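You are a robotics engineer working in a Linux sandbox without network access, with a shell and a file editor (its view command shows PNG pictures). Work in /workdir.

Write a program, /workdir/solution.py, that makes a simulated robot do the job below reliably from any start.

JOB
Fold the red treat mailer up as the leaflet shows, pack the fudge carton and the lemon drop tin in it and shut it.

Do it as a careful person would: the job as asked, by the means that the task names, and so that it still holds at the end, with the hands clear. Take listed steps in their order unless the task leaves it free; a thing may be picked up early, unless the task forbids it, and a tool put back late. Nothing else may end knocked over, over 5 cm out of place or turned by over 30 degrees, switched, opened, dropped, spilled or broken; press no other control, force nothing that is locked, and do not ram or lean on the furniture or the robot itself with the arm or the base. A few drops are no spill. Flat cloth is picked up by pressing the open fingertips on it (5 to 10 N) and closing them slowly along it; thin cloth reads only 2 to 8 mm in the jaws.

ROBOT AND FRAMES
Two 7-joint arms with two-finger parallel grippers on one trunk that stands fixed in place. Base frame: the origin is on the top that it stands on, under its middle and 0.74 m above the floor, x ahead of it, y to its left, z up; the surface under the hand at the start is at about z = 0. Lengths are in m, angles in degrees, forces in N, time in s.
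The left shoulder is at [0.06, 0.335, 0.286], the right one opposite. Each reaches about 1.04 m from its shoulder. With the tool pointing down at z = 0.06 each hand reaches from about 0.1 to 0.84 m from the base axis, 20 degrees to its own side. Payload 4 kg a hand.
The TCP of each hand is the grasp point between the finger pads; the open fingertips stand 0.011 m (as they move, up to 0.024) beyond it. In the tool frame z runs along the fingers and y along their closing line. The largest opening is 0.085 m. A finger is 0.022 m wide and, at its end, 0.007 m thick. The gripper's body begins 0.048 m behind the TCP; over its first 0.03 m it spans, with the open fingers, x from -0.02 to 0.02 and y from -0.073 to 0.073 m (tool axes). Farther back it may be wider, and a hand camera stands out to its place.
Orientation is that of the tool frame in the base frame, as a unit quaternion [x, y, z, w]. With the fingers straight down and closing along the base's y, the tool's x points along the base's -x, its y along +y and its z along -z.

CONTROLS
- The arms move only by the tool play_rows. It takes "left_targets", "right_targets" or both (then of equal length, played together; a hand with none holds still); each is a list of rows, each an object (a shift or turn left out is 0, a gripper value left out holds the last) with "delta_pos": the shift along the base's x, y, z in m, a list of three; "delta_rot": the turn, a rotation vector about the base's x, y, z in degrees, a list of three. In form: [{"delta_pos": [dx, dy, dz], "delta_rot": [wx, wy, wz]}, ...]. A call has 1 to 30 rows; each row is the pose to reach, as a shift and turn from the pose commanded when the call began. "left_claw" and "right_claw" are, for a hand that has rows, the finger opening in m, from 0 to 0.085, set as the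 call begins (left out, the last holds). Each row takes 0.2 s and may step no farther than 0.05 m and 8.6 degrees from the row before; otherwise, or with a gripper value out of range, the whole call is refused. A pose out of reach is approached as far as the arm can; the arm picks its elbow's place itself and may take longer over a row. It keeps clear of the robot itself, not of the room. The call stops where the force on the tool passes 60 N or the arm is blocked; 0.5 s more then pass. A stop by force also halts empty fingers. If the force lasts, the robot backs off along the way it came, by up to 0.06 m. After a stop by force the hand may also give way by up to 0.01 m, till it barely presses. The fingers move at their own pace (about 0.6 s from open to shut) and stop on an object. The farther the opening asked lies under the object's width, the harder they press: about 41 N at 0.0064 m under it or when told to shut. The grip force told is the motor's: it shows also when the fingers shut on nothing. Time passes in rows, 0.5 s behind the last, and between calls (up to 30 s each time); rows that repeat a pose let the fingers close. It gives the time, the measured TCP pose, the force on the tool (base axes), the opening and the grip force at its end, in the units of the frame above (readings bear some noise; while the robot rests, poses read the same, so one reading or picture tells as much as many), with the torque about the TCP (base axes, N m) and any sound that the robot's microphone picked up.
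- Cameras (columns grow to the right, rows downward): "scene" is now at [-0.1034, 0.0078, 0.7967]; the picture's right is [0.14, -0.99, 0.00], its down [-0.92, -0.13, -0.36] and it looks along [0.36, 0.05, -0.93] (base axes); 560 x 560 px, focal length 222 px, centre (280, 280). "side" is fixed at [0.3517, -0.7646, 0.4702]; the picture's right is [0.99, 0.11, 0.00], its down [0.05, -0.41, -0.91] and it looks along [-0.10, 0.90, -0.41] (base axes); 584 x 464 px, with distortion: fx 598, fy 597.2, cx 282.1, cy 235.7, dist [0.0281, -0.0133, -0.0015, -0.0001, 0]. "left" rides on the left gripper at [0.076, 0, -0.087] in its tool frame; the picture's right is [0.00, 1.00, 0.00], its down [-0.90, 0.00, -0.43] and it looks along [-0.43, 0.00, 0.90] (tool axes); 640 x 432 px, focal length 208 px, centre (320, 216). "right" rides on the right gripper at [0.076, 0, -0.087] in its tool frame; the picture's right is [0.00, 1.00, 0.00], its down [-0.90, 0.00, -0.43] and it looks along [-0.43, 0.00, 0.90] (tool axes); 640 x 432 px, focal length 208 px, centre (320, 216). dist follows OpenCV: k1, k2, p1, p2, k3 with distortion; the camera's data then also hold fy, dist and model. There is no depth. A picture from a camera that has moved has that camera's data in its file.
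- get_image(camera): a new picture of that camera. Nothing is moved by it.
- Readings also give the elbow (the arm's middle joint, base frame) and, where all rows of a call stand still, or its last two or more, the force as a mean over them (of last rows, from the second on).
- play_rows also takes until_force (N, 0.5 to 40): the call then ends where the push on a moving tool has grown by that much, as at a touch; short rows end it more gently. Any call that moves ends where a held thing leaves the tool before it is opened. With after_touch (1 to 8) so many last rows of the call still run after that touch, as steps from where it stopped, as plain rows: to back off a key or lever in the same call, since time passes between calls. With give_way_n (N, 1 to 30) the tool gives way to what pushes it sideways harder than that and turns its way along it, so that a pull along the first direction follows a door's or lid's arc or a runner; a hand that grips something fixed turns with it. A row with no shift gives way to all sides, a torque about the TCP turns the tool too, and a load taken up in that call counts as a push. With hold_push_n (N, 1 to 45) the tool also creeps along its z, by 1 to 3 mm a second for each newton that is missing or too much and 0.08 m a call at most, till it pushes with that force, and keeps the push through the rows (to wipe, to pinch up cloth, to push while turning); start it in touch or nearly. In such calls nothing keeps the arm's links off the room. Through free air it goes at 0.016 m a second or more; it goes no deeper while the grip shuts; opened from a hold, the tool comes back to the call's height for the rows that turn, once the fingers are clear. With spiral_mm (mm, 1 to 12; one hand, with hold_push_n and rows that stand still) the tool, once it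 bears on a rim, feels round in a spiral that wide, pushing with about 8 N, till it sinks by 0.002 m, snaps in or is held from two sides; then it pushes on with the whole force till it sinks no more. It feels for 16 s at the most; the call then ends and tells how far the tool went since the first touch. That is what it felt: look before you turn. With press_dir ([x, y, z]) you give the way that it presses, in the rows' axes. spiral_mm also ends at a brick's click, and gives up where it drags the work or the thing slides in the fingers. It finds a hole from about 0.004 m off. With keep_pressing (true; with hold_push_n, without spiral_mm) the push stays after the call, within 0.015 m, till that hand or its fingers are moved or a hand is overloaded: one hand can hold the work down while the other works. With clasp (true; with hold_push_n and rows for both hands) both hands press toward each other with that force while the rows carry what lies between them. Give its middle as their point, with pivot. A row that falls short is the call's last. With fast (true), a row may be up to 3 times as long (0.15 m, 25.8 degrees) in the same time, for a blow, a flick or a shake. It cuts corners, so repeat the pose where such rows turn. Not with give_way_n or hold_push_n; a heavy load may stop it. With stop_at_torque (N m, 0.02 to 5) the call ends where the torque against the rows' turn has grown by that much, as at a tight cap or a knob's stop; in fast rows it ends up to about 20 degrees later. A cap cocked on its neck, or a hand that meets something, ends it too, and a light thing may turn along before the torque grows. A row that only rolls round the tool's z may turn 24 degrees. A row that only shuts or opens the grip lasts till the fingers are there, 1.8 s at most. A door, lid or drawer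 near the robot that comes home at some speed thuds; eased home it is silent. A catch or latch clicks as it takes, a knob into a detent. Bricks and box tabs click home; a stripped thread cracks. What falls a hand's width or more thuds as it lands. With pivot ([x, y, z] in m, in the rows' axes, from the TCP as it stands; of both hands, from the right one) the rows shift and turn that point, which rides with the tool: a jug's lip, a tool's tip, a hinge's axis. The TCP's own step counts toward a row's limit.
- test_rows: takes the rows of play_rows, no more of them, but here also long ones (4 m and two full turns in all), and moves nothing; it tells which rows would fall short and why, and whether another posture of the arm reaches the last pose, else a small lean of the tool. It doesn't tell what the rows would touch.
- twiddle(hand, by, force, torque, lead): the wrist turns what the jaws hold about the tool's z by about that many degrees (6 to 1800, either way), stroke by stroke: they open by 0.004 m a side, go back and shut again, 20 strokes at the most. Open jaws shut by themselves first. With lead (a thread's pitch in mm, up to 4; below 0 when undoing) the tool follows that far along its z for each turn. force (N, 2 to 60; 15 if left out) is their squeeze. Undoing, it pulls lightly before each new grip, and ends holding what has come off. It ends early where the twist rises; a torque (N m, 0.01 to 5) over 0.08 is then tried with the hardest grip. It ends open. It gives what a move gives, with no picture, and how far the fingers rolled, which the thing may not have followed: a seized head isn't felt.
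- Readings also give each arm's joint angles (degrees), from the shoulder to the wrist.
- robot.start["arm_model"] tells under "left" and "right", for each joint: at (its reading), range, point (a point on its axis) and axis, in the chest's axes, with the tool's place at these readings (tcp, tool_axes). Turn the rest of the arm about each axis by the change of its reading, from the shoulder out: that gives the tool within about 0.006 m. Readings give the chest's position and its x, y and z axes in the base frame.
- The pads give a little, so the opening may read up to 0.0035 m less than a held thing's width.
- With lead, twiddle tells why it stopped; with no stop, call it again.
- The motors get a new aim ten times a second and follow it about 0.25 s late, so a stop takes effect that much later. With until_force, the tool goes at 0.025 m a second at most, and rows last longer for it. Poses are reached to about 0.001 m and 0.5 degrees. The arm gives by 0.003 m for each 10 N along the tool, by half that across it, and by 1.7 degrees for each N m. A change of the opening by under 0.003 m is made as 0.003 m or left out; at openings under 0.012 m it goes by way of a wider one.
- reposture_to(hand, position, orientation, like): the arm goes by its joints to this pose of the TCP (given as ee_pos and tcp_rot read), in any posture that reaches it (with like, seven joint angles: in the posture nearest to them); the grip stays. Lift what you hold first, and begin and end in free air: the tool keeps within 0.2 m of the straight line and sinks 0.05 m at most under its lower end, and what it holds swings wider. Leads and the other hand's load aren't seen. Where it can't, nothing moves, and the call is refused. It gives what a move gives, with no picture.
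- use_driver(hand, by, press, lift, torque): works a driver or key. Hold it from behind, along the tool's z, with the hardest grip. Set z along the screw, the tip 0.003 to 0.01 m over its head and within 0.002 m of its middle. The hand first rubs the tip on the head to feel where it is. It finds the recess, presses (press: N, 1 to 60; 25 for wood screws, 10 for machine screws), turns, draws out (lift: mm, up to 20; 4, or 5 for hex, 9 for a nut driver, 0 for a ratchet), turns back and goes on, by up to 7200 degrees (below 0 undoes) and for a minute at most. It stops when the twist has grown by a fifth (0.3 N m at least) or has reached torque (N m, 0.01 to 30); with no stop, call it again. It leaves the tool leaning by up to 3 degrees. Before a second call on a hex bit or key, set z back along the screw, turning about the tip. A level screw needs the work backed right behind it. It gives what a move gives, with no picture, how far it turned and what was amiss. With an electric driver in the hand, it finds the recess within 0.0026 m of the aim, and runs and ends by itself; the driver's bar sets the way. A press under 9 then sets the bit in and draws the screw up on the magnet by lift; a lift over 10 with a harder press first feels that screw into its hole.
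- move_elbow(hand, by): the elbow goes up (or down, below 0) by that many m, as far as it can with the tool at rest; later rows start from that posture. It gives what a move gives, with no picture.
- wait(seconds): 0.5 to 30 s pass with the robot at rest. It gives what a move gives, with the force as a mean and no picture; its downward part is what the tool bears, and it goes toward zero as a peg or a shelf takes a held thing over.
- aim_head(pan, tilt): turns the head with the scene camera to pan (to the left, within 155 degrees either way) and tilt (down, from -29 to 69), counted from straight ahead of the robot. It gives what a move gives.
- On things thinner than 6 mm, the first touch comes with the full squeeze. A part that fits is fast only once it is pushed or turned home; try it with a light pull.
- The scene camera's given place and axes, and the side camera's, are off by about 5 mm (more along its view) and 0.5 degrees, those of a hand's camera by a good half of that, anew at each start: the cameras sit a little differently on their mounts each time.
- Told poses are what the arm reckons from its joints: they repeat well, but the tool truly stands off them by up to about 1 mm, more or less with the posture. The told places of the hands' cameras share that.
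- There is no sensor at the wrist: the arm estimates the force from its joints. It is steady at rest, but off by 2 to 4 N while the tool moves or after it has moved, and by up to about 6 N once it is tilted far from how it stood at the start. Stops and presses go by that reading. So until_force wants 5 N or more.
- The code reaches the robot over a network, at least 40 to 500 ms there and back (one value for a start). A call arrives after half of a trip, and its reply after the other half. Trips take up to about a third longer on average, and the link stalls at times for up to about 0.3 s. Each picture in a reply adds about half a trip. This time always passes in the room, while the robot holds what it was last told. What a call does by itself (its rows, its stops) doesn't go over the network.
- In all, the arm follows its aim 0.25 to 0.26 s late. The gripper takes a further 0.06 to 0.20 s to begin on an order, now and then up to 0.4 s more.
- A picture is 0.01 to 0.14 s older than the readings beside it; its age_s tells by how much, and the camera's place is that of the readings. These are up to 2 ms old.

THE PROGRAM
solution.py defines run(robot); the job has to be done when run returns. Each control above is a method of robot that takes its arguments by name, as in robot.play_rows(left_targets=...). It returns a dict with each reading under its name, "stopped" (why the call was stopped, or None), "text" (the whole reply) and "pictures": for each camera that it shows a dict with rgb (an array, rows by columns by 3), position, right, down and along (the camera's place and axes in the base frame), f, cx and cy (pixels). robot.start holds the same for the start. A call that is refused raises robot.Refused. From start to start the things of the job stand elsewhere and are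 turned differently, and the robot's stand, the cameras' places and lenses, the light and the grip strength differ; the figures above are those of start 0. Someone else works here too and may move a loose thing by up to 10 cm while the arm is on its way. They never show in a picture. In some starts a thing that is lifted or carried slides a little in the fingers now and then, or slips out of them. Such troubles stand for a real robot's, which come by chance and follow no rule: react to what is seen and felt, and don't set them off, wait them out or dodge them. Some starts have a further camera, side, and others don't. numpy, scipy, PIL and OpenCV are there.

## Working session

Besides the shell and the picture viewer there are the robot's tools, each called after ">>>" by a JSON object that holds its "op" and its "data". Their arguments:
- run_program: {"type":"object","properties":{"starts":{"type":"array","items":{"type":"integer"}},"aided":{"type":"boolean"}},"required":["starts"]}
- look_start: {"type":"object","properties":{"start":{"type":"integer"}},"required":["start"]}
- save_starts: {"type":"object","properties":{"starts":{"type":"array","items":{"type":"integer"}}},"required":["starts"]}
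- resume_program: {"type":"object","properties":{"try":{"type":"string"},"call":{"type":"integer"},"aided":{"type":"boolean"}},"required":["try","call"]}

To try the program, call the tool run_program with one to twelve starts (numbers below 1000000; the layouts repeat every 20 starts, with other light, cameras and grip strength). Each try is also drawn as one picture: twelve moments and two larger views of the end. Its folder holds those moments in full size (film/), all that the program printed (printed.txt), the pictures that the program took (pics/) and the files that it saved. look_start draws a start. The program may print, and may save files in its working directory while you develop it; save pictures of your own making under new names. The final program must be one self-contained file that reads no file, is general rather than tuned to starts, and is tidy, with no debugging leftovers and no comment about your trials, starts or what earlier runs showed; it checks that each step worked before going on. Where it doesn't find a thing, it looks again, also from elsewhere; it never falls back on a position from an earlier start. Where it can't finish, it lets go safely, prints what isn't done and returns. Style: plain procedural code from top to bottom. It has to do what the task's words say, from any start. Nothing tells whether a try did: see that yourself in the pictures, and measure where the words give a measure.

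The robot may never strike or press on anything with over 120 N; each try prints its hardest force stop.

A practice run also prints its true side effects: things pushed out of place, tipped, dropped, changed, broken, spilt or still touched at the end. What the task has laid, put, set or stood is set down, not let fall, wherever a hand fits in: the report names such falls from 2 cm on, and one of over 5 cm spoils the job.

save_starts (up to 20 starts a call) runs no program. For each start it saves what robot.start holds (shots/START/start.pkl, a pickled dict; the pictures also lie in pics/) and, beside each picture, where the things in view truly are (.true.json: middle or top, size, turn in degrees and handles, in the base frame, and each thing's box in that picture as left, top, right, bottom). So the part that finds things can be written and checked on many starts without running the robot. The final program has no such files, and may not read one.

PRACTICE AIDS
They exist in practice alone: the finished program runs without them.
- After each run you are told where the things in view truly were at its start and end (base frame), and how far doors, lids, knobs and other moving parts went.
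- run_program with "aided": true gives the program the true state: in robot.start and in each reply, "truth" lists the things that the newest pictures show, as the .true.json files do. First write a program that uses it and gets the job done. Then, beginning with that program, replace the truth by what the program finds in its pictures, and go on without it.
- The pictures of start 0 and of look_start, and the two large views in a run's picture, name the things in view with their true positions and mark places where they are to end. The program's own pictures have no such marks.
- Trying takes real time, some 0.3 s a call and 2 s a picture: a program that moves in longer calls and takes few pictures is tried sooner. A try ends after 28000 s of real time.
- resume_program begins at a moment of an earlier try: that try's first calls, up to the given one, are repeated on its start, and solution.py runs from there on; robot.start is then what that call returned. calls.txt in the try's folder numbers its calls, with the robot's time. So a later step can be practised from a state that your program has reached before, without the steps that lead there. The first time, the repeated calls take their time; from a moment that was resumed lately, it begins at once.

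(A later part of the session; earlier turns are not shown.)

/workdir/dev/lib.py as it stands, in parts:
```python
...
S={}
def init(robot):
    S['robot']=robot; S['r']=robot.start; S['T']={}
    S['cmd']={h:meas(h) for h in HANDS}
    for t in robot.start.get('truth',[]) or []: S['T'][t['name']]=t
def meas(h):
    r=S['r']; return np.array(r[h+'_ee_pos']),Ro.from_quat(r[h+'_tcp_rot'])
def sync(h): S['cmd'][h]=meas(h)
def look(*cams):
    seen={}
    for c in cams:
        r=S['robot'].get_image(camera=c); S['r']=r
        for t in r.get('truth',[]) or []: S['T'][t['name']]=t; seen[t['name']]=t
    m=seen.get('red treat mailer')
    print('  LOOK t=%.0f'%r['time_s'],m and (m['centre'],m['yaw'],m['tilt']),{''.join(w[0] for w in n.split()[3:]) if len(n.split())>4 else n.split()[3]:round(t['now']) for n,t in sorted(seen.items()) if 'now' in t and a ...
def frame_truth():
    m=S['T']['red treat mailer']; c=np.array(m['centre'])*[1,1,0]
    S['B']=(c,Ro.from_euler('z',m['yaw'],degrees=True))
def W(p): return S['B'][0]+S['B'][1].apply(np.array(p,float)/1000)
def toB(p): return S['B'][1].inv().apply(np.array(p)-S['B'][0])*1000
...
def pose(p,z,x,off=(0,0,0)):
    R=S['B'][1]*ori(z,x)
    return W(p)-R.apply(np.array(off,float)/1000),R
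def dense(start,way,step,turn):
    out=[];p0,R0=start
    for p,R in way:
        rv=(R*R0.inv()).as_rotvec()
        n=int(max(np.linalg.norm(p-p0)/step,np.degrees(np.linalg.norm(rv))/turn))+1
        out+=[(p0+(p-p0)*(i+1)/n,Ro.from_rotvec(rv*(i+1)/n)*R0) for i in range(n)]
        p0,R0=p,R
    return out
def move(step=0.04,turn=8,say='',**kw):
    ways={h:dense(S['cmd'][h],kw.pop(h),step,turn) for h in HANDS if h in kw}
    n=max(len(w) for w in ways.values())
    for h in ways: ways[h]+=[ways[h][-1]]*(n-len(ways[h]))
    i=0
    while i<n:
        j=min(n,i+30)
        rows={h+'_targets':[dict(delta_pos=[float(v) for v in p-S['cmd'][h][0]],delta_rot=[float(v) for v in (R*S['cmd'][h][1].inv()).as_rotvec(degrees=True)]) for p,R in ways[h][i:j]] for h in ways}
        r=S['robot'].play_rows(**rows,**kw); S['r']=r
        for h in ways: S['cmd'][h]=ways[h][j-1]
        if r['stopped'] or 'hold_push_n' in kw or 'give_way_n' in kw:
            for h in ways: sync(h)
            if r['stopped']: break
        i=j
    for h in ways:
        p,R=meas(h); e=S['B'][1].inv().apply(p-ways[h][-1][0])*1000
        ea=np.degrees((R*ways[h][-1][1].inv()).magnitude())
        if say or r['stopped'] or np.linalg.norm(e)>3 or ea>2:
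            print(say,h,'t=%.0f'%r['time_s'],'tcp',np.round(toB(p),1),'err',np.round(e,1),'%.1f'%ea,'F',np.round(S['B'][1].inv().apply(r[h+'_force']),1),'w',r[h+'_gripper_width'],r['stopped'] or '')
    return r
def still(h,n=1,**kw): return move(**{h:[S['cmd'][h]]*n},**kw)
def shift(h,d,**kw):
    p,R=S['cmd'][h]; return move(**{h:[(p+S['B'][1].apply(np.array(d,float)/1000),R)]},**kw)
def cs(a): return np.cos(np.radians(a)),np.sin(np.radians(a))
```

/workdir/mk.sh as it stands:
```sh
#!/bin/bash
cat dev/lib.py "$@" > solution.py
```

>>> {"op": "run_program", "data": {"starts": [10], "aided": true}}

```text
start 10: the program crashed; ended at 12 s after 10 calls; force stops 0; side effects: treat box is still touched; picture: runs/004_start10/film.png
truly, at the start (base frame, m): red treat mailer middle [0.386, 0.141, 0.002], turned 106.0 degrees; fudge carton middle [0.384, -0.13, 0.009], turned -89.0 degrees; red treat mailer inside top [0.382, 0.14, 0.003], turned 106.0 degrees; lemon drop tin middle [0.132, -0.115, 0.009], turned -180.0 degrees; red treat mailer left inner wall middle [0.438, -0.038, 0.002], turned to -0.0 degrees (shut 90.0, open 0.0); red treat mailer left wall top middle [0.429, -0.008, 0.002], turned to -0.0 degrees (shut 90.0, open 0.0); red treat mailer left outer wall middle [0.42, 0.023, 0.002], turned to -0.0 degrees (shut 90.0, open 0.0); red treat mailer left back ear middle [0.341, 0.011, 0.002], turned to 0.0 degrees (shut 90.0, open 0.0); mailer leaflet middle [0.638, 0.146, 0.133], turned -84.0 degrees; red treat mailer right front ear middle [0.431, 0.27, 0.002], turned to -0.0 degrees (shut 90.0, open 0.0); red treat mailer left front ear middle [0.493, 0.054, 0.002], turned to -0.0 degrees (shut 90.0, open 0.0); red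 treat mailer right outer wall middle [0.353, 0.258, 0.002], turned to -0.0 degrees (shut 90.0, open 0.0); red treat mailer right wall top middle [0.344, 0.29, 0.002], turned to -0.0 degrees (shut 90.0, open 0.0); red treat mailer front wall middle [0.463, 0.163, 0.002], turned to 0.0 degrees (shut 90.0, open 0.0); red treat mailer right inner wall middle [0.335, 0.32, 0.002], turned to -0.0 degrees (shut 90.0, open 0.0); red treat mailer left lid wing middle [0.261, -0.002, 0.002], turned to 0.0 degrees (shut 90.0, open 0.0)
truly, at the end (base frame, m): red treat mailer middle [0.386, 0.141, 0.002], turned 106.0 degrees; fudge carton middle [0.384, -0.13, 0.009], turned -89.0 degrees; red treat mailer inside top [0.382, 0.14, 0.003], turned 106.0 degrees; lemon drop tin middle [0.132, -0.115, 0.009], turned -180.0 degrees; red treat mailer right outer wall middle [0.352, 0.258, 0.002], turned to 0.0 degrees (shut 90.0, open 0.0); red treat mailer front wall middle [0.463, 0.163, 0.002], turned to 0.0 degrees (shut 90.0, open 0.0); red treat mailer right back ear middle [0.279, 0.227, 0.002], turned to 0.0 degrees (shut 90.0, open 0.0); red treat mailer right wall top middle [0.344, 0.29, 0.002], turned to -0.0 degrees (shut 90.0, open 0.0); red treat mailer left front ear middle [0.493, 0.054, 0.002], turned to -0.0 degrees (shut 90.0, open 0.0); red treat mailer right front ear middle [0.431, 0.271, 0.002], turned to 0.0 degrees (shut 90.0, open 0.0); red treat mailer back wall middle [0.309, 0.118, 0.002], turned to 0.0 degrees (shut 90.0, open 0.0); red treat mailer right inner wall middle [0.335, 0.32, 0.002], turned to -0.0 degrees (shut 90.0, open 0.0); mailer leaflet middle [0.638, 0.146, 0.133], turned -84.0 degrees; red treat mailer right lid wing middle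 [0.204, 0.196, 0.002], turned to 0.0 degrees (shut 90.0, open 0.0); red treat mailer left outer wall middle [0.42, 0.023, 0.002], turned to 0.0 degrees (shut 90.0, open 0.0); red treat mailer lid middle [0.233, 0.097, 0.002], turned to -0.0 degrees (shut 90.0, open 0.0)
truly, parts that move: red treat mailer left inner wall turns from 90 (shut) to 0 (open) degrees: -0 at the start, -0 to -0 on the way, -0 at the end; red treat mailer left wall top turns from 90 (shut) to 0 (open) degrees: -0 at the start, -0 to -0 on the way, -0 at the end; red treat mailer left outer wall turns from 90 (shut) to 0 (open) degrees: -0 at the start, -0 to -0 on the way, 0 at the end; red treat mailer left back ear turns from 90 (shut) to 0 (open) degrees: 0 at the start, 0 to 0 on the way, 0 at the end; red treat mailer right front ear turns from 90 (shut) to 0 (open) degrees: -0 at the start, -0 to -0 on the way, 0 at the end; red treat mailer left front ear turns from 90 (shut) to 0 (open) degrees: -0 at the start, -0 to -0 on the way, -0 at the end; red treat mailer right outer wall turns from 90 (shut) to 0 (open) degrees: -0 at the start, -0 to -0 on the way, 0 at the end; red treat mailer right wall top turns from 90 (shut) to 0 (open) degrees: -0 at the start, -0 to -0 on the way, -0 at the end
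_joint angles: [35.1, 63.8, -30.5, 51.5, 29.0, 70.6, 136.2]
right_elbow: [0.3711, -0.1191, 0.475]
left joints allow a turn about the tool's z of: [90.0, -330.0]
chest position: [0.0, -0.0, 0.2858]
chest axes: [[1.0, 0.0, 0.0], [0.0, 1.0, 0.0], [0.0, 0.0, 1.0]]
head pan, tilt: [10.3, 68.1]
stopped in row 1 (left hand): the force on the tool changed by as much as was asked; the commanded pose now lies on the row's line, as far along as the tool got
hold left t=7 tcp [75.1 10.4 28.8] err [-0.1  0.  -0.4] 0.3 F [ 2.7 -0.1 13.2] w 0.0 
time_s: 7.3
left_ee_pos: [0.3553, 0.2103, 0.0288]
left_tcp_rot: [0.589, 0.78, -0.126, 0.169]
left_force: [-0.6, 2.6, 13.2]
left_mean force: [-0.79, 2.64, 13.38]
left_still pressing with: 15
left_torque: [0.2, 0.01, 0.2]
left_gripper_width: 0.0
left_grasp_force: 13.1
left_joint angles: [-45.4, 66.5, -71.8, 140.1, 98.5, 37.7, 156.5]
left_elbow: [0.3219, 0.6099, 0.4592]
right_ee_pos: [0.5159, 0.1417, 0.064]
right_tcp_rot: [-0.141, 0.99, 0.0, 0.002]
right_force: [0.3, 0.9, 1.7]
right_mean force: [0.37, 0.91, 1.71]
right_torque: [-0.07, 0.01, 0.25]
right_gripper_width: 0.0
right_grasp_force: 17.4
right_joint angles: [35.1, 63.8, -30.5, 51.5, 29.0, 70.6, 136.2]
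right_elbow: [0.3711, -0.1191, 0.475]
left joints allow a turn about the tool's z of: [90.0, -330.0]
chest position: [0.0, -0.0, 0.2858]
chest axes: [[1.0, 0.0, 0.0001], [0.0, 1.0, 0.0001], [-0.0001, -0.0001, 1.0]]
head pan, tilt: [10.3, 68.1]
pre3 right t=8 tcp [ -35.  -125.2   32.4] err [ 0.  -0.2  0.4] 0.2 F [ 0.4 -1.1  0.3] w 0.0 
touchR right t=11 tcp [ -34.8 -125.7   23.9] err [ 0.2 -0.7  6.9] 0.2 F [-0.3 -0.1  1.6] w 0.0 stopped in row 8 (right hand): the force on the tool changed by as much as was asked; the commanded pose now lies on the row's line, as far along as the tool got
Traceback (most recent call last):
  File "solution.py", line 76, in run
    look('side','scene','left','right')
    ~~~~^^^^^^^^^^^^^^^^^^^^^^^^^^^^^^^
  File "solution.py", line 18, in look
    print('  LOOK t=%.0f'%r['time_s'],m and (m['centre'],m['yaw'],m['tilt']),{''.join(w[0] for w in n.split()[3:]) if len(n.split())>4 else n.split()[3]:round(t['now']) for n,t in sorted(seen.items()) if 'now' in t and abs(t['now'])>0.6})
                          ~^^^^^^^^^^
KeyError: 'time_s'
```

```bash
cd /workdir; sed -i "s/r=S\['robot'\].get_image(camera=c); S\['r'\]=r/r=S['robot'].get_image(camera=c)/; s/'  LOOK t=%.0f'%r\['time_s'\]/'  LOOK t=%.0f'%S['r']['time_s']/" dev/lib.py
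cat > dev/e1.py <<'E'
def run(robot):
    init(robot); frame_truth()
    T0=(0,0,24)
    hz=(-0.45,0,-1)
    move(left=[pose((65,10,60),hz,(1,0,0),T0)],right=[pose((-45,-125,80),(0.3,0,-1),(0,-1,0.),T0)][:0]+[pose((-45,-125,80),(0,0,-1),(0,1,0),T0)],left_claw=0,right_claw=0)
    move(left=[pose((65,10,8),hz,(1,0,0),T0)],right=[pose((-45,-120,6),(0,0,-1),(0,1,0),T0),pose((-45,-125,6),(0,0,-1),(0,1,0),T0)][1:])
    r=shift('left',(0,0,-15),until_force=6,say='touchL')
    r=still('left',5,hold_push_n=15,keep_pressing=True,press_dir=[0,0,-1],say='hold')
    shift('right',(0,0,-15),until_force=5,step=0.002,say='touchR')
    shift('right',(0,0,0.7),say='up')
    shift('right',(0,12,0),until_force=5,step=0.001,say='edge')
    p0=toB(S['cmd']['right'][0]); R=S['cmd']['right'][1]
    def arc(a):
        c,s=cs(a)
        return (W(p0+np.array([0,58*(1-c)-1.5*s+(0.5 if a<30 else 0),58*s])),R)
    move(right=[arc(a) for a in (2,4,6,8,10)],say='10')
    look('side','right')
    move(right=[arc(a) for a in (14,18,22,26,30)],say='30')
    look('side')
    for A in (50,70,90,105,120):
        c,s=cs(A)
        # finger tip pushes at radius 45
        def at(a):
            c,s=cs(a)
            return pose((-45,-51.4-45*c-1.6*s-11,1.6+45*s-1.6*c),(0,0,-1),(0,1,0),T0)
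        if A==50: move(right=[pose((-45,-51.4-58*cs(45)[0]-12,30),(0,0,-1),(0,1,0),T0),pose((-45,-51.4-58*cs(A)[0]-12.2,30),(0,0,-1),(0,1,0),T0)],step=0.004,say='a%d'%A)
        elif A<=90: move(right=[pose((-45,-51.4-58*cs(A)[0]-12.5,40),(0,0,-1),(0,1,0),T0)],step=0.004,say='a%d'%A)
        else: move(right=[at(A)],step=0.004,say='a%d'%A)
        look('side')
        move(right=[pose((-45,-125,25),(0,0,-1),(0,1,0),T0)],step=0.01)
        look('side')
    robot.wait(seconds=10); look('side')
    robot.wait(seconds=30); look('side','right')
E
./mk.sh dev/e1.py
```

```text
(no output)
```

>>> {"op": "run_program", "data": {"starts": [10], "aided": true}}

```text
start 10: the program ran to its end; ended at 91 s after 37 calls; force stops 0; side effects: treat box is still touched; picture: runs/005_start10/film.png
truly, at the start (base frame, m): red treat mailer middle [0.386, 0.141, 0.002], turned 106.0 degrees; fudge carton middle [0.384, -0.13, 0.009], turned -89.0 degrees; red treat mailer inside top [0.382, 0.14, 0.003], turned 106.0 degrees; lemon drop tin middle [0.132, -0.115, 0.009], turned -180.0 degrees; red treat mailer left inner wall middle [0.438, -0.038, 0.002], turned to -0.0 degrees (shut 90.0, open 0.0); red treat mailer left wall top middle [0.429, -0.008, 0.002], turned to -0.0 degrees (shut 90.0, open 0.0); red treat mailer left outer wall middle [0.42, 0.023, 0.002], turned to -0.0 degrees (shut 90.0, open 0.0); red treat mailer left back ear middle [0.341, 0.011, 0.002], turned to 0.0 degrees (shut 90.0, open 0.0); mailer leaflet middle [0.638, 0.146, 0.133], turned -84.0 degrees; red treat mailer right front ear middle [0.431, 0.27, 0.002], turned to -0.0 degrees (shut 90.0, open 0.0); red treat mailer left front ear middle [0.493, 0.054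, 0.002], turned to -0.0 degrees (shut 90.0, open 0.0); red treat mailer right outer wall middle [0.353, 0.258, 0.002], turned to -0.0 degrees (shut 90.0, open 0.0); red treat mailer right wall top middle [0.344, 0.29, 0.002], turned to -0.0 degrees (shut 90.0, open 0.0); red treat mailer front wall middle [0.463, 0.163, 0.002], turned to 0.0 degrees (shut 90.0, open 0.0); red treat mailer right inner wall middle [0.335, 0.32, 0.002], turned to -0.0 degrees (shut 90.0, open 0.0); red treat mailer left lid wing middle [0.261, -0.002, 0.002], turned to 0.0 degrees (shut 90.0, open 0.0)
truly, at the end (base frame, m): red treat mailer middle [0.384, 0.139, 0.002], turned 105.0 degrees; fudge carton middle [0.384, -0.13, 0.009], turned -89.0 degrees; red treat mailer inside top [0.38, 0.138, 0.003], turned 105.0 degrees; lemon drop tin middle [0.132, -0.115, 0.009], turned -180.0 degrees; red treat mailer right outer wall middle [0.353, 0.258, 0.002], turned to 0.0 degrees (shut 90.0, open 0.0); red treat mailer front wall middle [0.462, 0.159, 0.002], turned to 0.3 degrees (shut 90.0, open 0.0); red treat mailer right back ear middle [0.279, 0.228, 0.002], turned to 0.0 degrees (shut 90.0, open 0.0); red treat mailer right wall top middle [0.345, 0.289, 0.002], turned to -0.0 degrees (shut 90.0, open 0.0); red treat mailer left front ear middle [0.489, 0.05, 0.002], turned to -0.0 degrees (shut 90.0, open 0.0); red treat mailer right front ear middle [0.432, 0.268, 0.002], turned to 0.0 degrees (shut 90.0, open 0.0); red treat mailer back wall middle [0.306, 0.119, 0.002], turned to 0.0 degrees (shut 90.0, open 0.0); red treat mailer right inner wall middle [0.337, 0.32, 0.002], turned to -0.0 degrees (shut 90.0, open 0.0); mailer leaflet middle [0.638, 0.146, 0.133], turned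 -84.0 degrees; red treat mailer right lid wing middle [0.204, 0.199, 0.002], turned to 0.0 degrees (shut 90.0, open 0.0); red treat mailer left outer wall middle [0.415, 0.021, 0.002], turned to -0.0 degrees (shut 90.0, open 0.0); red treat mailer lid middle [0.23, 0.099, 0.002], turned to -0.0 degrees (shut 90.0, open 0.0)
truly, parts that move: red treat mailer left inner wall turns from 90 (shut) to 0 (open) degrees: -0 at the start, -0 to -0 on the way, -0 at the end; red treat mailer left wall top turns from 90 (shut) to 0 (open) degrees: -0 at the start, -0 to -0 on the way, -0 at the end; red treat mailer left outer wall turns from 90 (shut) to 0 (open) degrees: -0 at the start, -0 to -0 on the way, -0 at the end; red treat mailer left back ear turns from 90 (shut) to 0 (open) degrees: 0 at the start, 0 to 0 on the way, -0 at the end; red treat mailer right front ear turns from 90 (shut) to 0 (open) degrees: -0 at the start, -0 to -0 on the way, 0 at the end; red treat mailer left front ear turns from 90 (shut) to 0 (open) degrees: -0 at the start, -0 to -0 on the way, -0 at the end; red treat mailer right outer wall turns from 90 (shut) to 0 (open) degrees: -0 at the start, -0 to -0 on the way, 0 at the end; red treat mailer right wall top turns from 90 (shut) to 0 (open) degrees: -0 at the start, -0 to -0 on the way, -0 at the end
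touchL left t=6 tcp [74.7  9.3 29.1] err [-0.2 -0.7 14.2] 0.1 F [0.3 0.  1.8] w 0.0 stopped in row 1 (left hand): the force on the tool changed by as much as was asked; the commanded pose now lies on the row's line, as far along as the tool got
hold left t=7 tcp [74.7  9.3 28.6] err [ 0.1 -0.  -0.5] 0.1 F [ 2.9  0.2 15.3] w 0.0 
touchR right t=9 tcp [ -44.9 -125.    24. ] err [0.1 0.  9. ] 0.3 F [-0.3 -0.7  2.1] w 0.0 stopped in row 6 (right hand): the force on the tool changed by as much as was asked; the commanded pose now lies on the row's line, as far along as the tool got
up right t=10 tcp [ -44.8 -125.    24. ] err [ 0.1 -0.  -0.7] 0.1 F [-0.  -0.8  1.6] w 0.0 
edge right t=14 tcp [ -46.5 -117.3   25.4] err [-1.7 -4.3  0.7] 0.2 F [-0.  -0.4  1.2] w 0.0 stopped in row 12 (right hand): the force on the tool changed by as much as was asked; the commanded pose now lies on the row's line, as far along as the tool got
10 right t=15 tcp [ -44.9 -116.7   34.8] err [ 1.6 -0.5 -0.7] 0.0 F [-0.8  0.2 -0.3] w 0.0 
  LOOK t=15 ([0.384, 0.139, 0.002], 105.0, 0) {}
30 right t=18 tcp [ -44.8 -110.2   54.3] err [ 1.7  0.1 -0.1] 0.0 F [ 0.9 -0.7  0.1] w 0.0 
  LOOK t=18 ([0.384, 0.139, 0.002], 105.0, 0) {}
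a50 right t=19 tcp [ -43.2 -101.4   53.6] err [ 1.8 -0.5 -0.4] 0.2 F [ 0.7 -1.5  1.5] w 0.0 
  LOOK t=19 ([0.384, 0.139, 0.002], 105.0, 0) {}
  LOOK t=21 ([0.384, 0.139, 0.002], 105.0, 0) {}
a70 right t=24 tcp [-43.2 -83.9  63.5] err [ 1.8 -0.2 -0.5] 0.2 F [ 0.7 -1.9  0.1] w 0.0 
  LOOK t=24 ([0.384, 0.139, 0.002], 105.0, 0) {}
  LOOK t=26 ([0.384, 0.139, 0.002], 105.0, 0) {}
a90 right t=30 tcp [-43.7 -63.8  63. ] err [ 1.3  0.1 -1. ] 0.3 F [ 1.7 -1.2  1.3] w 0.0 
  LOOK t=30 ([0.384, 0.139, 0.002], 105.0, 0) {}
  LOOK t=33 ([0.384, 0.139, 0.002], 105.0, 0) {}
a105 right t=38 tcp [-43.4 -52.5  69. ] err [ 1.6 -0.2 -0.5] 0.2 F [0.3 0.1 1. ] w 0.0 
  LOOK t=38 ([0.384, 0.139, 0.002], 105.0, 0) {}
  LOOK t=40 ([0.384, 0.139, 0.002], 105.0, 0) {}
a120 right t=46 tcp [-43.2 -41.6  65. ] err [ 1.8 -0.3 -0.4] 0.2 F [ 0.2 -1.1  0.3] w 0.0 
  LOOK t=46 ([0.384, 0.139, 0.002], 105.0, 0) {}
  LOOK t=48 ([0.384, 0.139, 0.002], 105.0, 0) {}
  LOOK t=48 ([0.384, 0.139, 0.002], 105.0, 0) {}
  LOOK t=48 ([0.384, 0.139, 0.002], 105.0, 0) {}
```

```bash
cd /workdir; cat > dev/mont.py <<'E'
import sys,glob
from PIL import Image,ImageDraw
# usage: mont.py cols width [crop=l,t,r,b] files...
cols=int(sys.argv[1]);w=int(sys.argv[2]);fs=[];crop=None
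for a in sys.argv[3:]:
    if a.startswith('crop='): crop=tuple(map(int,a[5:].split(','))) if a[5:] else None
    else: fs+=[(f,crop) for f in sorted(glob.glob(a))]
ims=[]
for f,c in fs:
    im=Image.open(f).convert('RGB')
    if c: im=im.crop(c)
    im=im.resize((w,int(im.height*w/im.width)),Image.LANCZOS)
    d=ImageDraw.Draw(im);d.rectangle((0,0,150,11),fill='black');d.text((1,0),f.split('/')[1][:3]+' '+f.split('/')[-1],fill='yellow');ims.append(im)
h=max(i.height for i in ims)
W=Image.new('RGB',(cols*w,h*((len(ims)+cols-1)//cols)))
for i,im in enumerate(ims): W.paste(im,((i%cols)*w,(i//cols)*h))
W.save('v.png')
E
ls runs/005_start10/pics/*.png | tr '\n' ' '; python3 dev/mont.py 2 640 $(ls runs/005_start10/pics/*side.png | sed -n '2p') $(ls runs/005_start10/pics/*right.png | sed -n '2p')
```

```text
runs/005_start10/pics/000_left.png runs/005_start10/pics/000_right.png runs/005_start10/pics/000_scene.png runs/005_start10/pics/000_side.png runs/005_start10/pics/011_side.png runs/005_start10/pics/012_right.png runs/005_start10/pics/014_side.png runs/005_start10/pics/017_side.png runs/005_start10/pics/019_side.png runs/005_start10/pics/021_side.png runs/005_start10/pics/024_side.png runs/005_start10/pics/027_side.png runs/005_start10/pics/029_side.png runs/005_start10/pics/032_side.png runs/005_start10/pics/034_side.png runs/005_start10/pics/037_side.png runs/005_start10/pics/039_side.png runs/005_start10/pics/042_side.png runs/005_start10/pics/045_side.png runs/005_start10/pics/046_right.png 
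```

View /workdir/v.png

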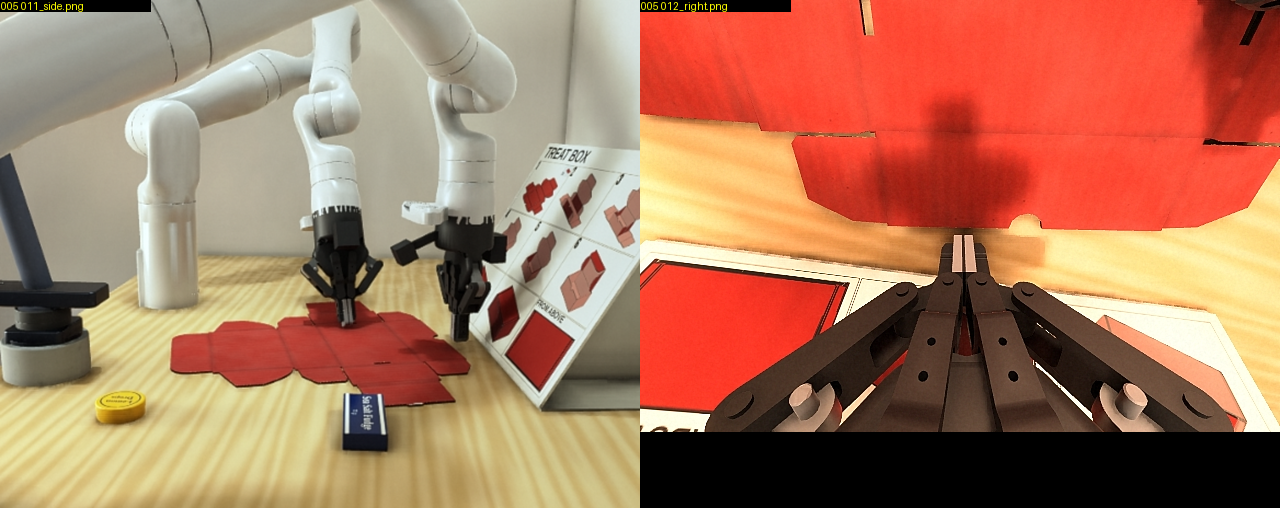

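```bash
cd /workdir; python3 - <<'E'
s=open('dev/lib.py').read()
s=s.replace("""        for h in ways: S['cmd'][h]=ways[h][j-1]
        if r['stopped'] or 'hold_push_n' in kw or 'give_way_n' in kw:
            for h in ways: sync(h)
            if r['stopped']: break
""","""        for h in ways:
            start=S['cmd'][h]; S['cmd'][h]=ways[h][j-1]; p=meas(h)[0]
            if r['stopped']:
                fine=dense(start,ways[h][i:j],0.0001,0.1)
                S['cmd'][h]=min(fine,key=lambda q:np.linalg.norm(q[0]-p))
            if 'hold_push_n' in kw:
                d=np.array(kw['press_dir'],float) if 'press_dir' in kw else S['cmd'][h][1].apply([0,0,1])
                q,R=S['cmd'][h]; S['cmd'][h]=(q+d*((p-q)@d+0.0002*kw['hold_push_n']),R)
        if r['stopped']: break
""")
s=s.replace("r['stopped'] or '')","(r['stopped'] or '')[:60])")
s+="def Wd(d): return [float(v) for v in S['B'][1].apply(np.array(d,float))]\n"
open('dev/lib.py','w').write(s)
E
cat > dev/e1.py <<'E'
def run(robot):
    init(robot); frame_truth()
    T0=(0,0,24); T1=(0,0,11)
    hz=(0,-0.3,-1)
    move(left=[pose((0,30,60),hz,(0,1,0),T1)],right=[pose((-25,-125,80),(0,0,-1),(-1,0,0),T0)],left_claw=0.085,right_claw=0)
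    move(left=[pose((0,30,10),hz,(0,1,0),T1)],right=[pose((-25,-125,6),(0,0,-1),(-1,0,0),T0)])
    r=shift('left',(0,0,-15),until_force=6,say='touchL')
    r=still('left',5,hold_push_n=25,keep_pressing=True,press_dir=[0,0,-1],say='hold')
    shift('right',(0,0,-15),until_force=5,step=0.002,say='touchR')
    shift('right',(0,0,1.0),say='up')
    shift('right',(0,16,0),until_force=7,step=0.001,say='edge')
    look('side','right')
    shift('right',(0,0,10),step=0.002,hold_push_n=6,press_dir=Wd((0,1,0)),say='10')
    look('side','right')
    move(right=[pose((-25,-51.4-58*cs(30)[0]-8,27),(0,0,-1),(-1,0,0),T0)],step=0.004,say='30')
    look('side')
    for A in (50,70,90,105,120):
        c,s=cs(A)
        def at(a):
            c,s=cs(a)
            return pose((-25,-51.4-45*c-1.6*s-7.5,1.6+45*s-1.6*c),(0,0,-1),(-1,0,0),T0)
        if A<=90: move(right=[pose((-25,-51.4-58*cs(A)[0]-9,35),(0,0,-1),(-1,0,0),T0)],step=0.004,say='a%d'%A)
        else: move(right=[at(A)],step=0.004,say='a%d'%A)
        look('side')
        move(right=[pose((-25,-125,15),(0,0,-1),(-1,0,0),T0)],step=0.01)
        look('side')
    robot.wait(seconds=10); look('side')
    robot.wait(seconds=30); look('side','right')
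E
./mk.sh dev/e1.py
```

```text
(no output)
```

>>> {"op": "run_program", "data": {"starts": [10], "aided": true}}

```text
start 10: the program ran to its end; ended at 97 s after 39 calls; force stops 0; side effects: treat box is still touched; picture: runs/006_start10/film.png
truly, at the start (base frame, m): red treat mailer middle [0.386, 0.141, 0.002], turned 106.0 degrees; fudge carton middle [0.384, -0.13, 0.009], turned -89.0 degrees; red treat mailer inside top [0.382, 0.14, 0.003], turned 106.0 degrees; lemon drop tin middle [0.132, -0.115, 0.009], turned -180.0 degrees; red treat mailer left inner wall middle [0.438, -0.038, 0.002], turned to -0.0 degrees (shut 90.0, open 0.0); red treat mailer left wall top middle [0.429, -0.008, 0.002], turned to -0.0 degrees (shut 90.0, open 0.0); red treat mailer left outer wall middle [0.42, 0.023, 0.002], turned to -0.0 degrees (shut 90.0, open 0.0); red treat mailer left back ear middle [0.341, 0.011, 0.002], turned to 0.0 degrees (shut 90.0, open 0.0); mailer leaflet middle [0.638, 0.146, 0.133], turned -84.0 degrees; red treat mailer right front ear middle [0.431, 0.27, 0.002], turned to -0.0 degrees (shut 90.0, open 0.0); red treat mailer left front ear middle [0.493, 0.054, 0.002], turned to -0.0 degrees (shut 90.0, open 0.0); red treat mailer right outer wall middle [0.353, 0.258, 0.002], turned to -0.0 degrees (shut 90.0, open 0.0); red treat mailer right wall top middle [0.344, 0.29, 0.002], turned to -0.0 degrees (shut 90.0, open 0.0); red treat mailer front wall middle [0.463, 0.163, 0.002], turned to 0.0 degrees (shut 90.0, open 0.0); red treat mailer right inner wall middle [0.335, 0.32, 0.002], turned to -0.0 degrees (shut 90.0, open 0.0); red treat mailer left lid wing middle [0.261, -0.002, 0.002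], turned to 0.0 degrees (shut 90.0, open 0.0)
truly, at the end (base frame, m): red treat mailer middle [0.386, 0.141, 0.002], turned 106.0 degrees; fudge carton middle [0.384, -0.13, 0.009], turned -89.0 degrees; red treat mailer inside top [0.382, 0.139, 0.003], turned 106.0 degrees; lemon drop tin middle [0.132, -0.115, 0.009], turned -180.0 degrees; red treat mailer back wall middle [0.309, 0.118, 0.002], turned to 0.0 degrees (shut 90.0, open 0.0); red treat mailer left front ear middle [0.493, 0.054, 0.002], turned to -0.0 degrees (shut 90.0, open 0.0); red treat mailer front wall middle [0.463, 0.163, 0.002], turned to -0.0 degrees (shut 90.0, open 0.0); red treat mailer right back ear middle [0.279, 0.227, 0.002], turned to 0.1 degrees (shut 90.0, open 0.0); red treat mailer left back ear middle [0.341, 0.011, 0.002], turned to 0.0 degrees (shut 90.0, open 0.0); red treat mailer right outer wall middle [0.353, 0.258, 0.002], turned to 0.1 degrees (shut 90.0, open 0.0); red treat mailer lid middle [0.233, 0.097, 0.002], turned to -0.0 degrees (shut 90.0, open 0.0); red treat mailer left outer wall middle [0.42, 0.023, 0.002], turned to 0.0 degrees (shut 90.0, open 0.0); red treat mailer left wall top middle [0.429, -0.008, 0.002], turned to -0.0 degrees (shut 90.0, open 0.0); mailer leaflet middle [0.638, 0.146, 0.133], turned -84.0 degrees; red treat mailer left inner wall middle [0.438, -0.039, 0.002], turned to -0.0 degrees (shut 90.0, open 0.0); red treat mailer right wall top middle [0.344, 0.289, 0.002], turned to -0.0 degrees (shut 90.0, open 0.0)
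truly, parts that move: red treat mailer left inner wall turns from 90 (shut) to 0 (open) degrees: -0 at the start, -0 to -0 on the way, -0 at the end; red treat mailer left wall top turns from 90 (shut) to 0 (open) degrees: -0 at the start, -0 to -0 on the way, -0 at the end; red treat mailer left outer wall turns from 90 (shut) to 0 (open) degrees: -0 at the start, -0 to -0 on the way, 0 at the end; red treat mailer left back ear turns from 90 (shut) to 0 (open) degrees: 0 at the start, 0 to 0 on the way, 0 at the end; red treat mailer right front ear turns from 90 (shut) to 0 (open) degrees: -0 at the start, -0 to -0 on the way, 0 at the end; red treat mailer left front ear turns from 90 (shut) to 0 (open) degrees: -0 at the start, -0 to -0 on the way, -0 at the end; red treat mailer right outer wall turns from 90 (shut) to 0 (open) degrees: -0 at the start, -0 to 0.1 on the way, 0.1 at the end; red treat mailer right wall top turns from 90 (shut) to 0 (open) degrees: -0 at the start, -0 to -0 on the way, -0 at the end
5] err [-68.7  40.2  43.5] 26.9 F [0.8 0.3 0.9] w 0.0 
 right t=5 tcp [-93.4 -84.   73.8] err [-68.4  41.   43.8] 26.9 F [ 0.4 -0.2  1. ] w 0.0 
touchL left t=6 tcp [ 0.2 33.  16.3] err [ 0.2 -0.1 10.8] 0.1 F [ 0.1 -0.3  2.5] w 0.0856 stopped in row 1 (left hand): the force on the tool changed 
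hold left t=8 tcp [ 1.  33.1 15.9] err [ 1.  -0.  -0.4] 0.1 F [ 0.1 -0.1 17. ] w 0.0856 
touchR right t=10 tcp [-93.2 -84.6  59.6] err [-68.2  40.4  44.6] 26.9 F [ 0.6 -0.4  1.6] w 0.0 
up right t=11 tcp [-93.1 -84.5  61. ] err [-68.1  40.5  45. ] 26.9 F [0.3 0.  1. ] w 0.0 
edge right t=15 tcp [-93.2 -68.6  60.5] err [-68.2  40.4  44.5] 26.9 F [-0.4 -1.   0.5] w 0.0 
  LOOK t=15 ([0.386, 0.141, 0.002], 106.0, 0) {}
10 right t=18 tcp [-93.2 -58.2  70.2] err [-68.2  50.8  44.2] 26.9 F [ 0.9 -0.2  0.6] w 0.0 
  LOOK t=18 ([0.386, 0.141, 0.002], 106.0, 0) {}
30 right t=22 tcp [-94.5 -93.8  86.6] err [-69.5  15.8  35.6] 27.4 F [ 1.4  0.9 -0.1] w 0.0 
  LOOK t=22 ([0.386, 0.141, 0.002], 106.0, 0) {}
a50 right t=23 tcp [-96.1 -82.8  95.2] err [-71.1  14.8  36.2] 27.4 F [ 0.6  0.2 -0.7] w 0.0 
  LOOK t=23 ([0.386, 0.141, 0.002], 106.0, 0) {}
 right t=25 tcp [-96.2 -95.6  84.3] err [-71.2  29.4  45.3] 27.9 F [0.5 0.5 1. ] w 0.0 
  LOOK t=25 ([0.386, 0.141, 0.002], 106.0, 0) {}
a70 right t=28 tcp [-95.6 -51.2 104.6] err [-70.6  29.   45.6] 27.9 F [ 0.9 -0.6  0.5] w 0.0 
  LOOK t=28 ([0.386, 0.141, 0.002], 106.0, 0) {}
 right t=30 tcp [-95.9 -96.1  84.2] err [-70.9  28.9  45.2] 27.9 F [1.3 0.8 0.7] w 0.0 
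  LOOK t=30 ([0.386, 0.141, 0.002], 106.0, 0) {}
a90 right t=35 tcp [-96.  -31.4 104.3] err [-71.   29.   45.3] 27.9 F [ 0.2 -1.1  0.8] w 0.0 
  LOOK t=35 ([0.386, 0.141, 0.002], 106.0, 0) {}
 right t=37 tcp [-95.9 -96.1  84.4] err [-70.9  28.9  45.4] 27.9 F [0.1 1.4 1.2] w 0.0 
  LOOK t=37 ([0.386, 0.141, 0.002], 106.0, 0) {}
a105 right t=42 tcp [-96.3 -19.1 115.6] err [-71.3  29.7  46.1] 27.9 F [ 0.5 -0.7  0.6] w 0.0 
  LOOK t=42 ([0.386, 0.141, 0.002], 106.0, 0) {}
 right t=45 tcp [-96.3 -96.2  84.7] err [-71.3  28.8  45.7] 27.9 F [0.5 0.5 0.5] w 0.0 
  LOOK t=45 ([0.386, 0.141, 0.002], 106.0, 0) {}
a120 right t=51 tcp [-96.5  -8.2 110.3] err [-71.5  29.6  44.9] 27.9 F [ 0.7 -1.2 -0.5] w 0.0 
  LOOK t=51 ([0.386, 0.141, 0.002], 106.0, 0) {}
 right t=54 tcp [-96.7 -95.3  84.8] err [-71.7  29.7  45.8] 27.9 F [1.  0.3 0.8] w 0.0 
  LOOK t=54 ([0.386, 0.141, 0.002], 106.0, 0) {}
  LOOK t=54 ([0.386, 0.141, 0.002], 106.0, 0) {}
  LOOK t=54 ([0.386, 0.141, 0.002], 106.0, 0) {}
```

```bash
cd /workdir; python3 - <<'E'
s=open('dev/lib.py').read()
s=s.replace("""(r['stopped'] or '')[:60])
""","""(r['stopped'] or '')[:60])
        if not r['stopped'] and 'hold_push_n' not in kw and (np.linalg.norm(e)>12 or ea>8):
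            print(r['text'][r['text'].find('head pan'):],r[h+'_joint angles']); raise SystemExit
""")
open('dev/lib.py','w').write(s)
E
sed -i 's/(0,0,-1),(-1,0,0)/(0,0,-1),(0,1,0)/g; s/cs(30)\[0\]-8/cs(30)[0]-12/; s/1.6\*s-7.5/1.6*s-11/; s/cs(A)\[0\]-9/cs(A)[0]-12.5/; s/pose((-25,-125,80)/pose((-25,-125,50)/' dev/e1.py; sed -i 's/hz=(0,-0.3,-1)/hz=(0,-0.45,-1)/' dev/e1.py; ./mk.sh dev/e1.py; grep -n "head pan" -A3 runs/006_start10/printed.txt | head; head -3 runs/006_start10/printed.txt
```

```text
 right t=4 tcp [-93.7 -84.8 147.5] err [-68.7  40.2  43.5] 26.9 F [0.8 0.3 0.9] w 0.0 
 right t=5 tcp [-93.4 -84.   73.8] err [-68.4  41.   43.8] 26.9 F [ 0.4 -0.2  1. ] w 0.0 
touchL left t=6 tcp [ 0.2 33.  16.3] err [ 0.2 -0.1 10.8] 0.1 F [ 0.1 -0.3  2.5] w 0.0856 stopped in row 1 (left hand): the force on the tool changed 
```

>>> {"op": "run_program", "data": {"starts": [10], "aided": true}}

```text
start 10: the program ran to its end; ended at 93 s after 39 calls; force stops 0; side effects: treat box is still touched; picture: runs/007_start10/film.png
truly, at the start (base frame, m): red treat mailer middle [0.386, 0.141, 0.002], turned 106.0 degrees; fudge carton middle [0.384, -0.13, 0.009], turned -89.0 degrees; red treat mailer inside top [0.382, 0.14, 0.003], turned 106.0 degrees; lemon drop tin middle [0.132, -0.115, 0.009], turned -180.0 degrees; red treat mailer left inner wall middle [0.438, -0.038, 0.002], turned to -0.0 degrees (shut 90.0, open 0.0); red treat mailer left wall top middle [0.429, -0.008, 0.002], turned to -0.0 degrees (shut 90.0, open 0.0); red treat mailer left outer wall middle [0.42, 0.023, 0.002], turned to -0.0 degrees (shut 90.0, open 0.0); red treat mailer left back ear middle [0.341, 0.011, 0.002], turned to 0.0 degrees (shut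 90.0, open 0.0); mailer leaflet middle [0.638, 0.146, 0.133], turned -84.0 degrees; red treat mailer right front ear middle [0.431, 0.27, 0.002], turned to -0.0 degrees (shut 90.0, open 0.0); red treat mailer left front ear middle [0.493, 0.054, 0.002], turned to -0.0 degrees (shut 90.0, open 0.0); red treat mailer right outer wall middle [0.353, 0.258, 0.002], turned to -0.0 degrees (shut 90.0, open 0.0); red treat mailer right wall top middle [0.344, 0.29, 0.002], turned to -0.0 degrees (shut 90.0, open 0.0); red treat mailer front wall middle [0.463, 0.163, 0.002], turned to 0.0 degrees (shut 90.0, open 0.0); red treat mailer right inner wall middle [0.335, 0.32, 0.002], turned to -0.0 degrees (shut 90.0, open 0.0); red treat mailer left lid wing middle [0.261, -0.002, 0.002], turned to 0.0 degrees (shut 90.0, open 0.0)
truly, at the end (base frame, m): red treat mailer middle [0.387, 0.14, 0.002], turned 106.0 degrees; fudge carton middle [0.384, -0.13, 0.009], turned -89.0 degrees; red treat mailer inside top [0.383, 0.139, 0.003], turned 106.0 degrees; lemon drop tin middle [0.132, -0.115, 0.009], turned -180.0 degrees; red treat mailer back wall middle [0.309, 0.118, 0.002], turned to 0.1 degrees (shut 90.0, open 0.0); red treat mailer front wall middle [0.464, 0.162, 0.002], turned to 0.0 degrees (shut 90.0, open 0.0); red treat mailer left front ear middle [0.494, 0.054, 0.002], turned to 0.0 degrees (shut 90.0, open 0.0); red treat mailer right back ear middle [0.28, 0.227, 0.002], turned to 0.1 degrees (shut 90.0, open 0.0); red treat mailer left back ear middle [0.342, 0.011, 0.002], turned to 0.1 degrees (shut 90.0, open 0.0); mailer leaflet middle [0.638, 0.146, 0.133], turned -84.0 degrees; red treat mailer lid middle [0.233, 0.097, 0.002], turned to 0.2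 degrees (shut 90.0, open 0.0); red treat mailer right outer wall middle [0.353, 0.258, 0.002], turned to 0.3 degrees (shut 90.0, open 0.0); red treat mailer left outer wall middle [0.42, 0.023, 0.002], turned to 0.2 degrees (shut 90.0, open 0.0); red treat mailer right front ear middle [0.432, 0.27, 0.002], turned to 0.0 degrees (shut 90.0, open 0.0); red treat mailer right wall top middle [0.344, 0.289, 0.002], turned to -0.0 degrees (shut 90.0, open 0.0); red treat mailer left wall top middle [0.429, -0.009, 0.002], turned to -0.0 degrees (shut 90.0, open 0.0)
truly, parts that move: red treat mailer left inner wall turns from 90 (shut) to 0 (open) degrees: -0 at the start, -0 to -0 on the way, -0 at the end; red treat mailer left wall top turns from 90 (shut) to 0 (open) degrees: -0 at the start, -0 to -0 on the way, -0 at the end; red treat mailer left outer wall turns from 90 (shut) to 0 (open) degrees: -0 at the start, -0 to 0.2 on the way, 0.2 at the end; red treat mailer left back ear turns from 90 (shut) to 0 (open) degrees: 0 at the start, 0 to 0.1 on the way, 0.1 at the end; red treat mailer right front ear turns from 90 (shut) to 0 (open) degrees: -0 at the start, -0 to -0 on the way, 0 at the end; red treat mailer left front ear turns from 90 (shut) to 0 (open) degrees: -0 at the start, -0 to -0 on the way, 0 at the end; red treat mailer right outer wall turns from 90 (shut) to 0 (open) degrees: -0 at the start, -0 to 0.3 on the way, 0.3 at the end; red treat mailer right wall top turns from 90 (shut) to 0 (open) degrees: -0 at the start, -0 to -0 on the way, -0 at the end
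touchL left t=6 tcp [ 0.  34.5 17.6] err [ 0.   0.  12.6] 0.3 F [-0.2  0.2  1. ] w 0.0852 stopped in row 1 (left hand): the force on the tool changed 
hold left t=8 tcp [-0.  34.3 16.6] err [-0.  -0.2 -1. ] 0.2 F [ 1.   2.3 24.1] w 0.0856 
touchR right t=9 tcp [ -24.8 -124.7   24.1] err [0.2 0.3 9.1] 0.3 F [-0.2 -0.5  1.8] w 0.0 stopped in row 6 (right hand): the force on the tool changed
up right t=10 tcp [ -24.9 -124.9   25.2] err [0.1 0.1 0.1] 0.3 F [ 0.3 -0.4  0.7] w 0.0 
edge right t=13 tcp [ -25.3 -120.7   25.7] err [ -0.3 -11.7   0.6] 0.5 F [-0.  -1.5  0.1] w 0.0 stopped in row 10 (right hand): the force on the tool change
  LOOK t=13 ([0.386, 0.141, 0.002], 106.0, 0) {}
10 right t=16 tcp [ -25.4 -119.6   34.4] err [-0.4  1.  -0.7] 0.7 F [ 0.1 -5.8 -2.5] w 0.0 
  LOOK t=16 ([0.386, 0.141, 0.002], 106.0, 1) {'fw': 8}
30 right t=18 tcp [ -25.1 -112.7   50.9] err [-0.1  0.9 -0.1] 0.3 F [ 0.2 -0.6  0.6] w 0.0 
  LOOK t=18 ([0.386, 0.14, 0.002], 106.0, 0) {}
a50 right t=20 tcp [ -24.9 -100.5   58.8] err [ 0.1  0.6 -0.2] 0.3 F [-0.1 -0.7  0.9] w 0.0 
  LOOK t=20 ([0.386, 0.14, 0.002], 106.0, 0) {}
  LOOK t=22 ([0.386, 0.14, 0.002], 106.0, 0) {}
a70 right t=25 tcp [-25.  -82.6  58.9] err [-0.   1.1 -0.1] 0.3 F [ 0.7 -0.4  0.7] w 0.0 
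  LOOK t=25 ([0.386, 0.14, 0.002], 106.0, 0) {}
  LOOK t=27 ([0.386, 0.14, 0.002], 106.0, 0) {}
a90 right t=32 tcp [-24.3 -62.6  58.9] err [ 0.7  1.3 -0.1] 0.3 F [-0.1 -0.9  0.6] w 0.0 
  LOOK t=32 ([0.386, 0.14, 0.002], 106.0, 0) {}
  LOOK t=34 ([0.386, 0.14, 0.002], 106.0, 0) {}
a105 right t=39 tcp [-24.3 -51.2  68.9] err [ 0.7  1.1 -0.6] 0.3 F [-0.6  0.5  1. ] w 0.0 
  LOOK t=39 ([0.386, 0.14, 0.002], 106.0, 0) {}
  LOOK t=42 ([0.386, 0.14, 0.002], 106.0, 0) {}
a120 right t=47 tcp [-24.9 -40.   65.1] err [ 0.1  1.3 -0.3] 0.3 F [ 0.8 -1.4  1.5] w 0.0 
  LOOK t=47 ([0.386, 0.14, 0.002], 106.0, 0) {}
  LOOK t=50 ([0.386, 0.14, 0.002], 106.0, 0) {}
  LOOK t=50 ([0.386, 0.14, 0.002], 106.0, 0) {}
  LOOK t=50 ([0.387, 0.14, 0.002], 106.0, 0) {}
```

```bash
cd /workdir; cat > dev/e1.py <<'E'
def run(robot):
    init(robot); frame_truth()
    T0=(0,0,24); T1=(0,0,11)
    hz=(0,-0.45,-1)
    P=lambda y,z: pose((-25,y,z),(0,0,-1),(0,1,0),T0)
    move(left=[pose((0,30,60),hz,(0,1,0),T1)],right=[P(-125,50)],left_claw=0.085,right_claw=0)
    move(left=[pose((0,30,10),hz,(0,1,0),T1)],right=[P(-125,6)])
    r=shift('left',(0,0,-15),until_force=6,say='touchL')
    r=still('left',5,hold_push_n=25,keep_pressing=True,press_dir=[0,0,-1],say='hold')
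    shift('right',(0,0,-15),until_force=5,step=0.002,say='touchR')
    shift('right',(0,0,0.3),say='up')
    still('right',8,hold_push_n=7,press_dir=Wd((0,1,0)),say='edge')
    for a0,a1 in((0,20),(20,45)):
        p0,R=S['cmd']['right']
        move(right=[(p0+Wd((0,.058*(cs(a0)[0]-cs(a)[0]),.058*(cs(a)[1]-cs(a0)[1]))),R) for a in np.arange(a0+2.5,a1+.1,2.5)],hold_push_n=7,press_dir=Wd((0,cs((a0+a1)/2)[0],-cs((a0+a1)/2)[1])),say='arc')
        look('side')
    shift('right',(0,-25,5),say='off')
    look('side')
    move(right=[P(-130,45),P(-130,1)],step=0.01)
    for A in (60,75,90,105,120):
        c,s=cs(A)
        def at(a):
            c,s=cs(a)
            return pose((-25,-51.4-45*c-1.6*s-11,1.6+45*s-1.6*c),(0,0,-1),(0,1,0),T0)
        if A<=90: move(right=[P(-110,3),P(-51.4-58*cs(A)[0]-12.5,35)],step=0.006,say='a%d'%A)
        else: move(right=[P(-100,10),P(-65,40),at(A)],step=0.006,say='a%d'%A)
        look('side')
        move(right=[P(-130,5)],step=0.01)
        look('side')
    robot.wait(seconds=10); look('side')
    robot.wait(seconds=30); look('side','right')
E
./mk.sh dev/e1.py
```

```text
(no output)
```

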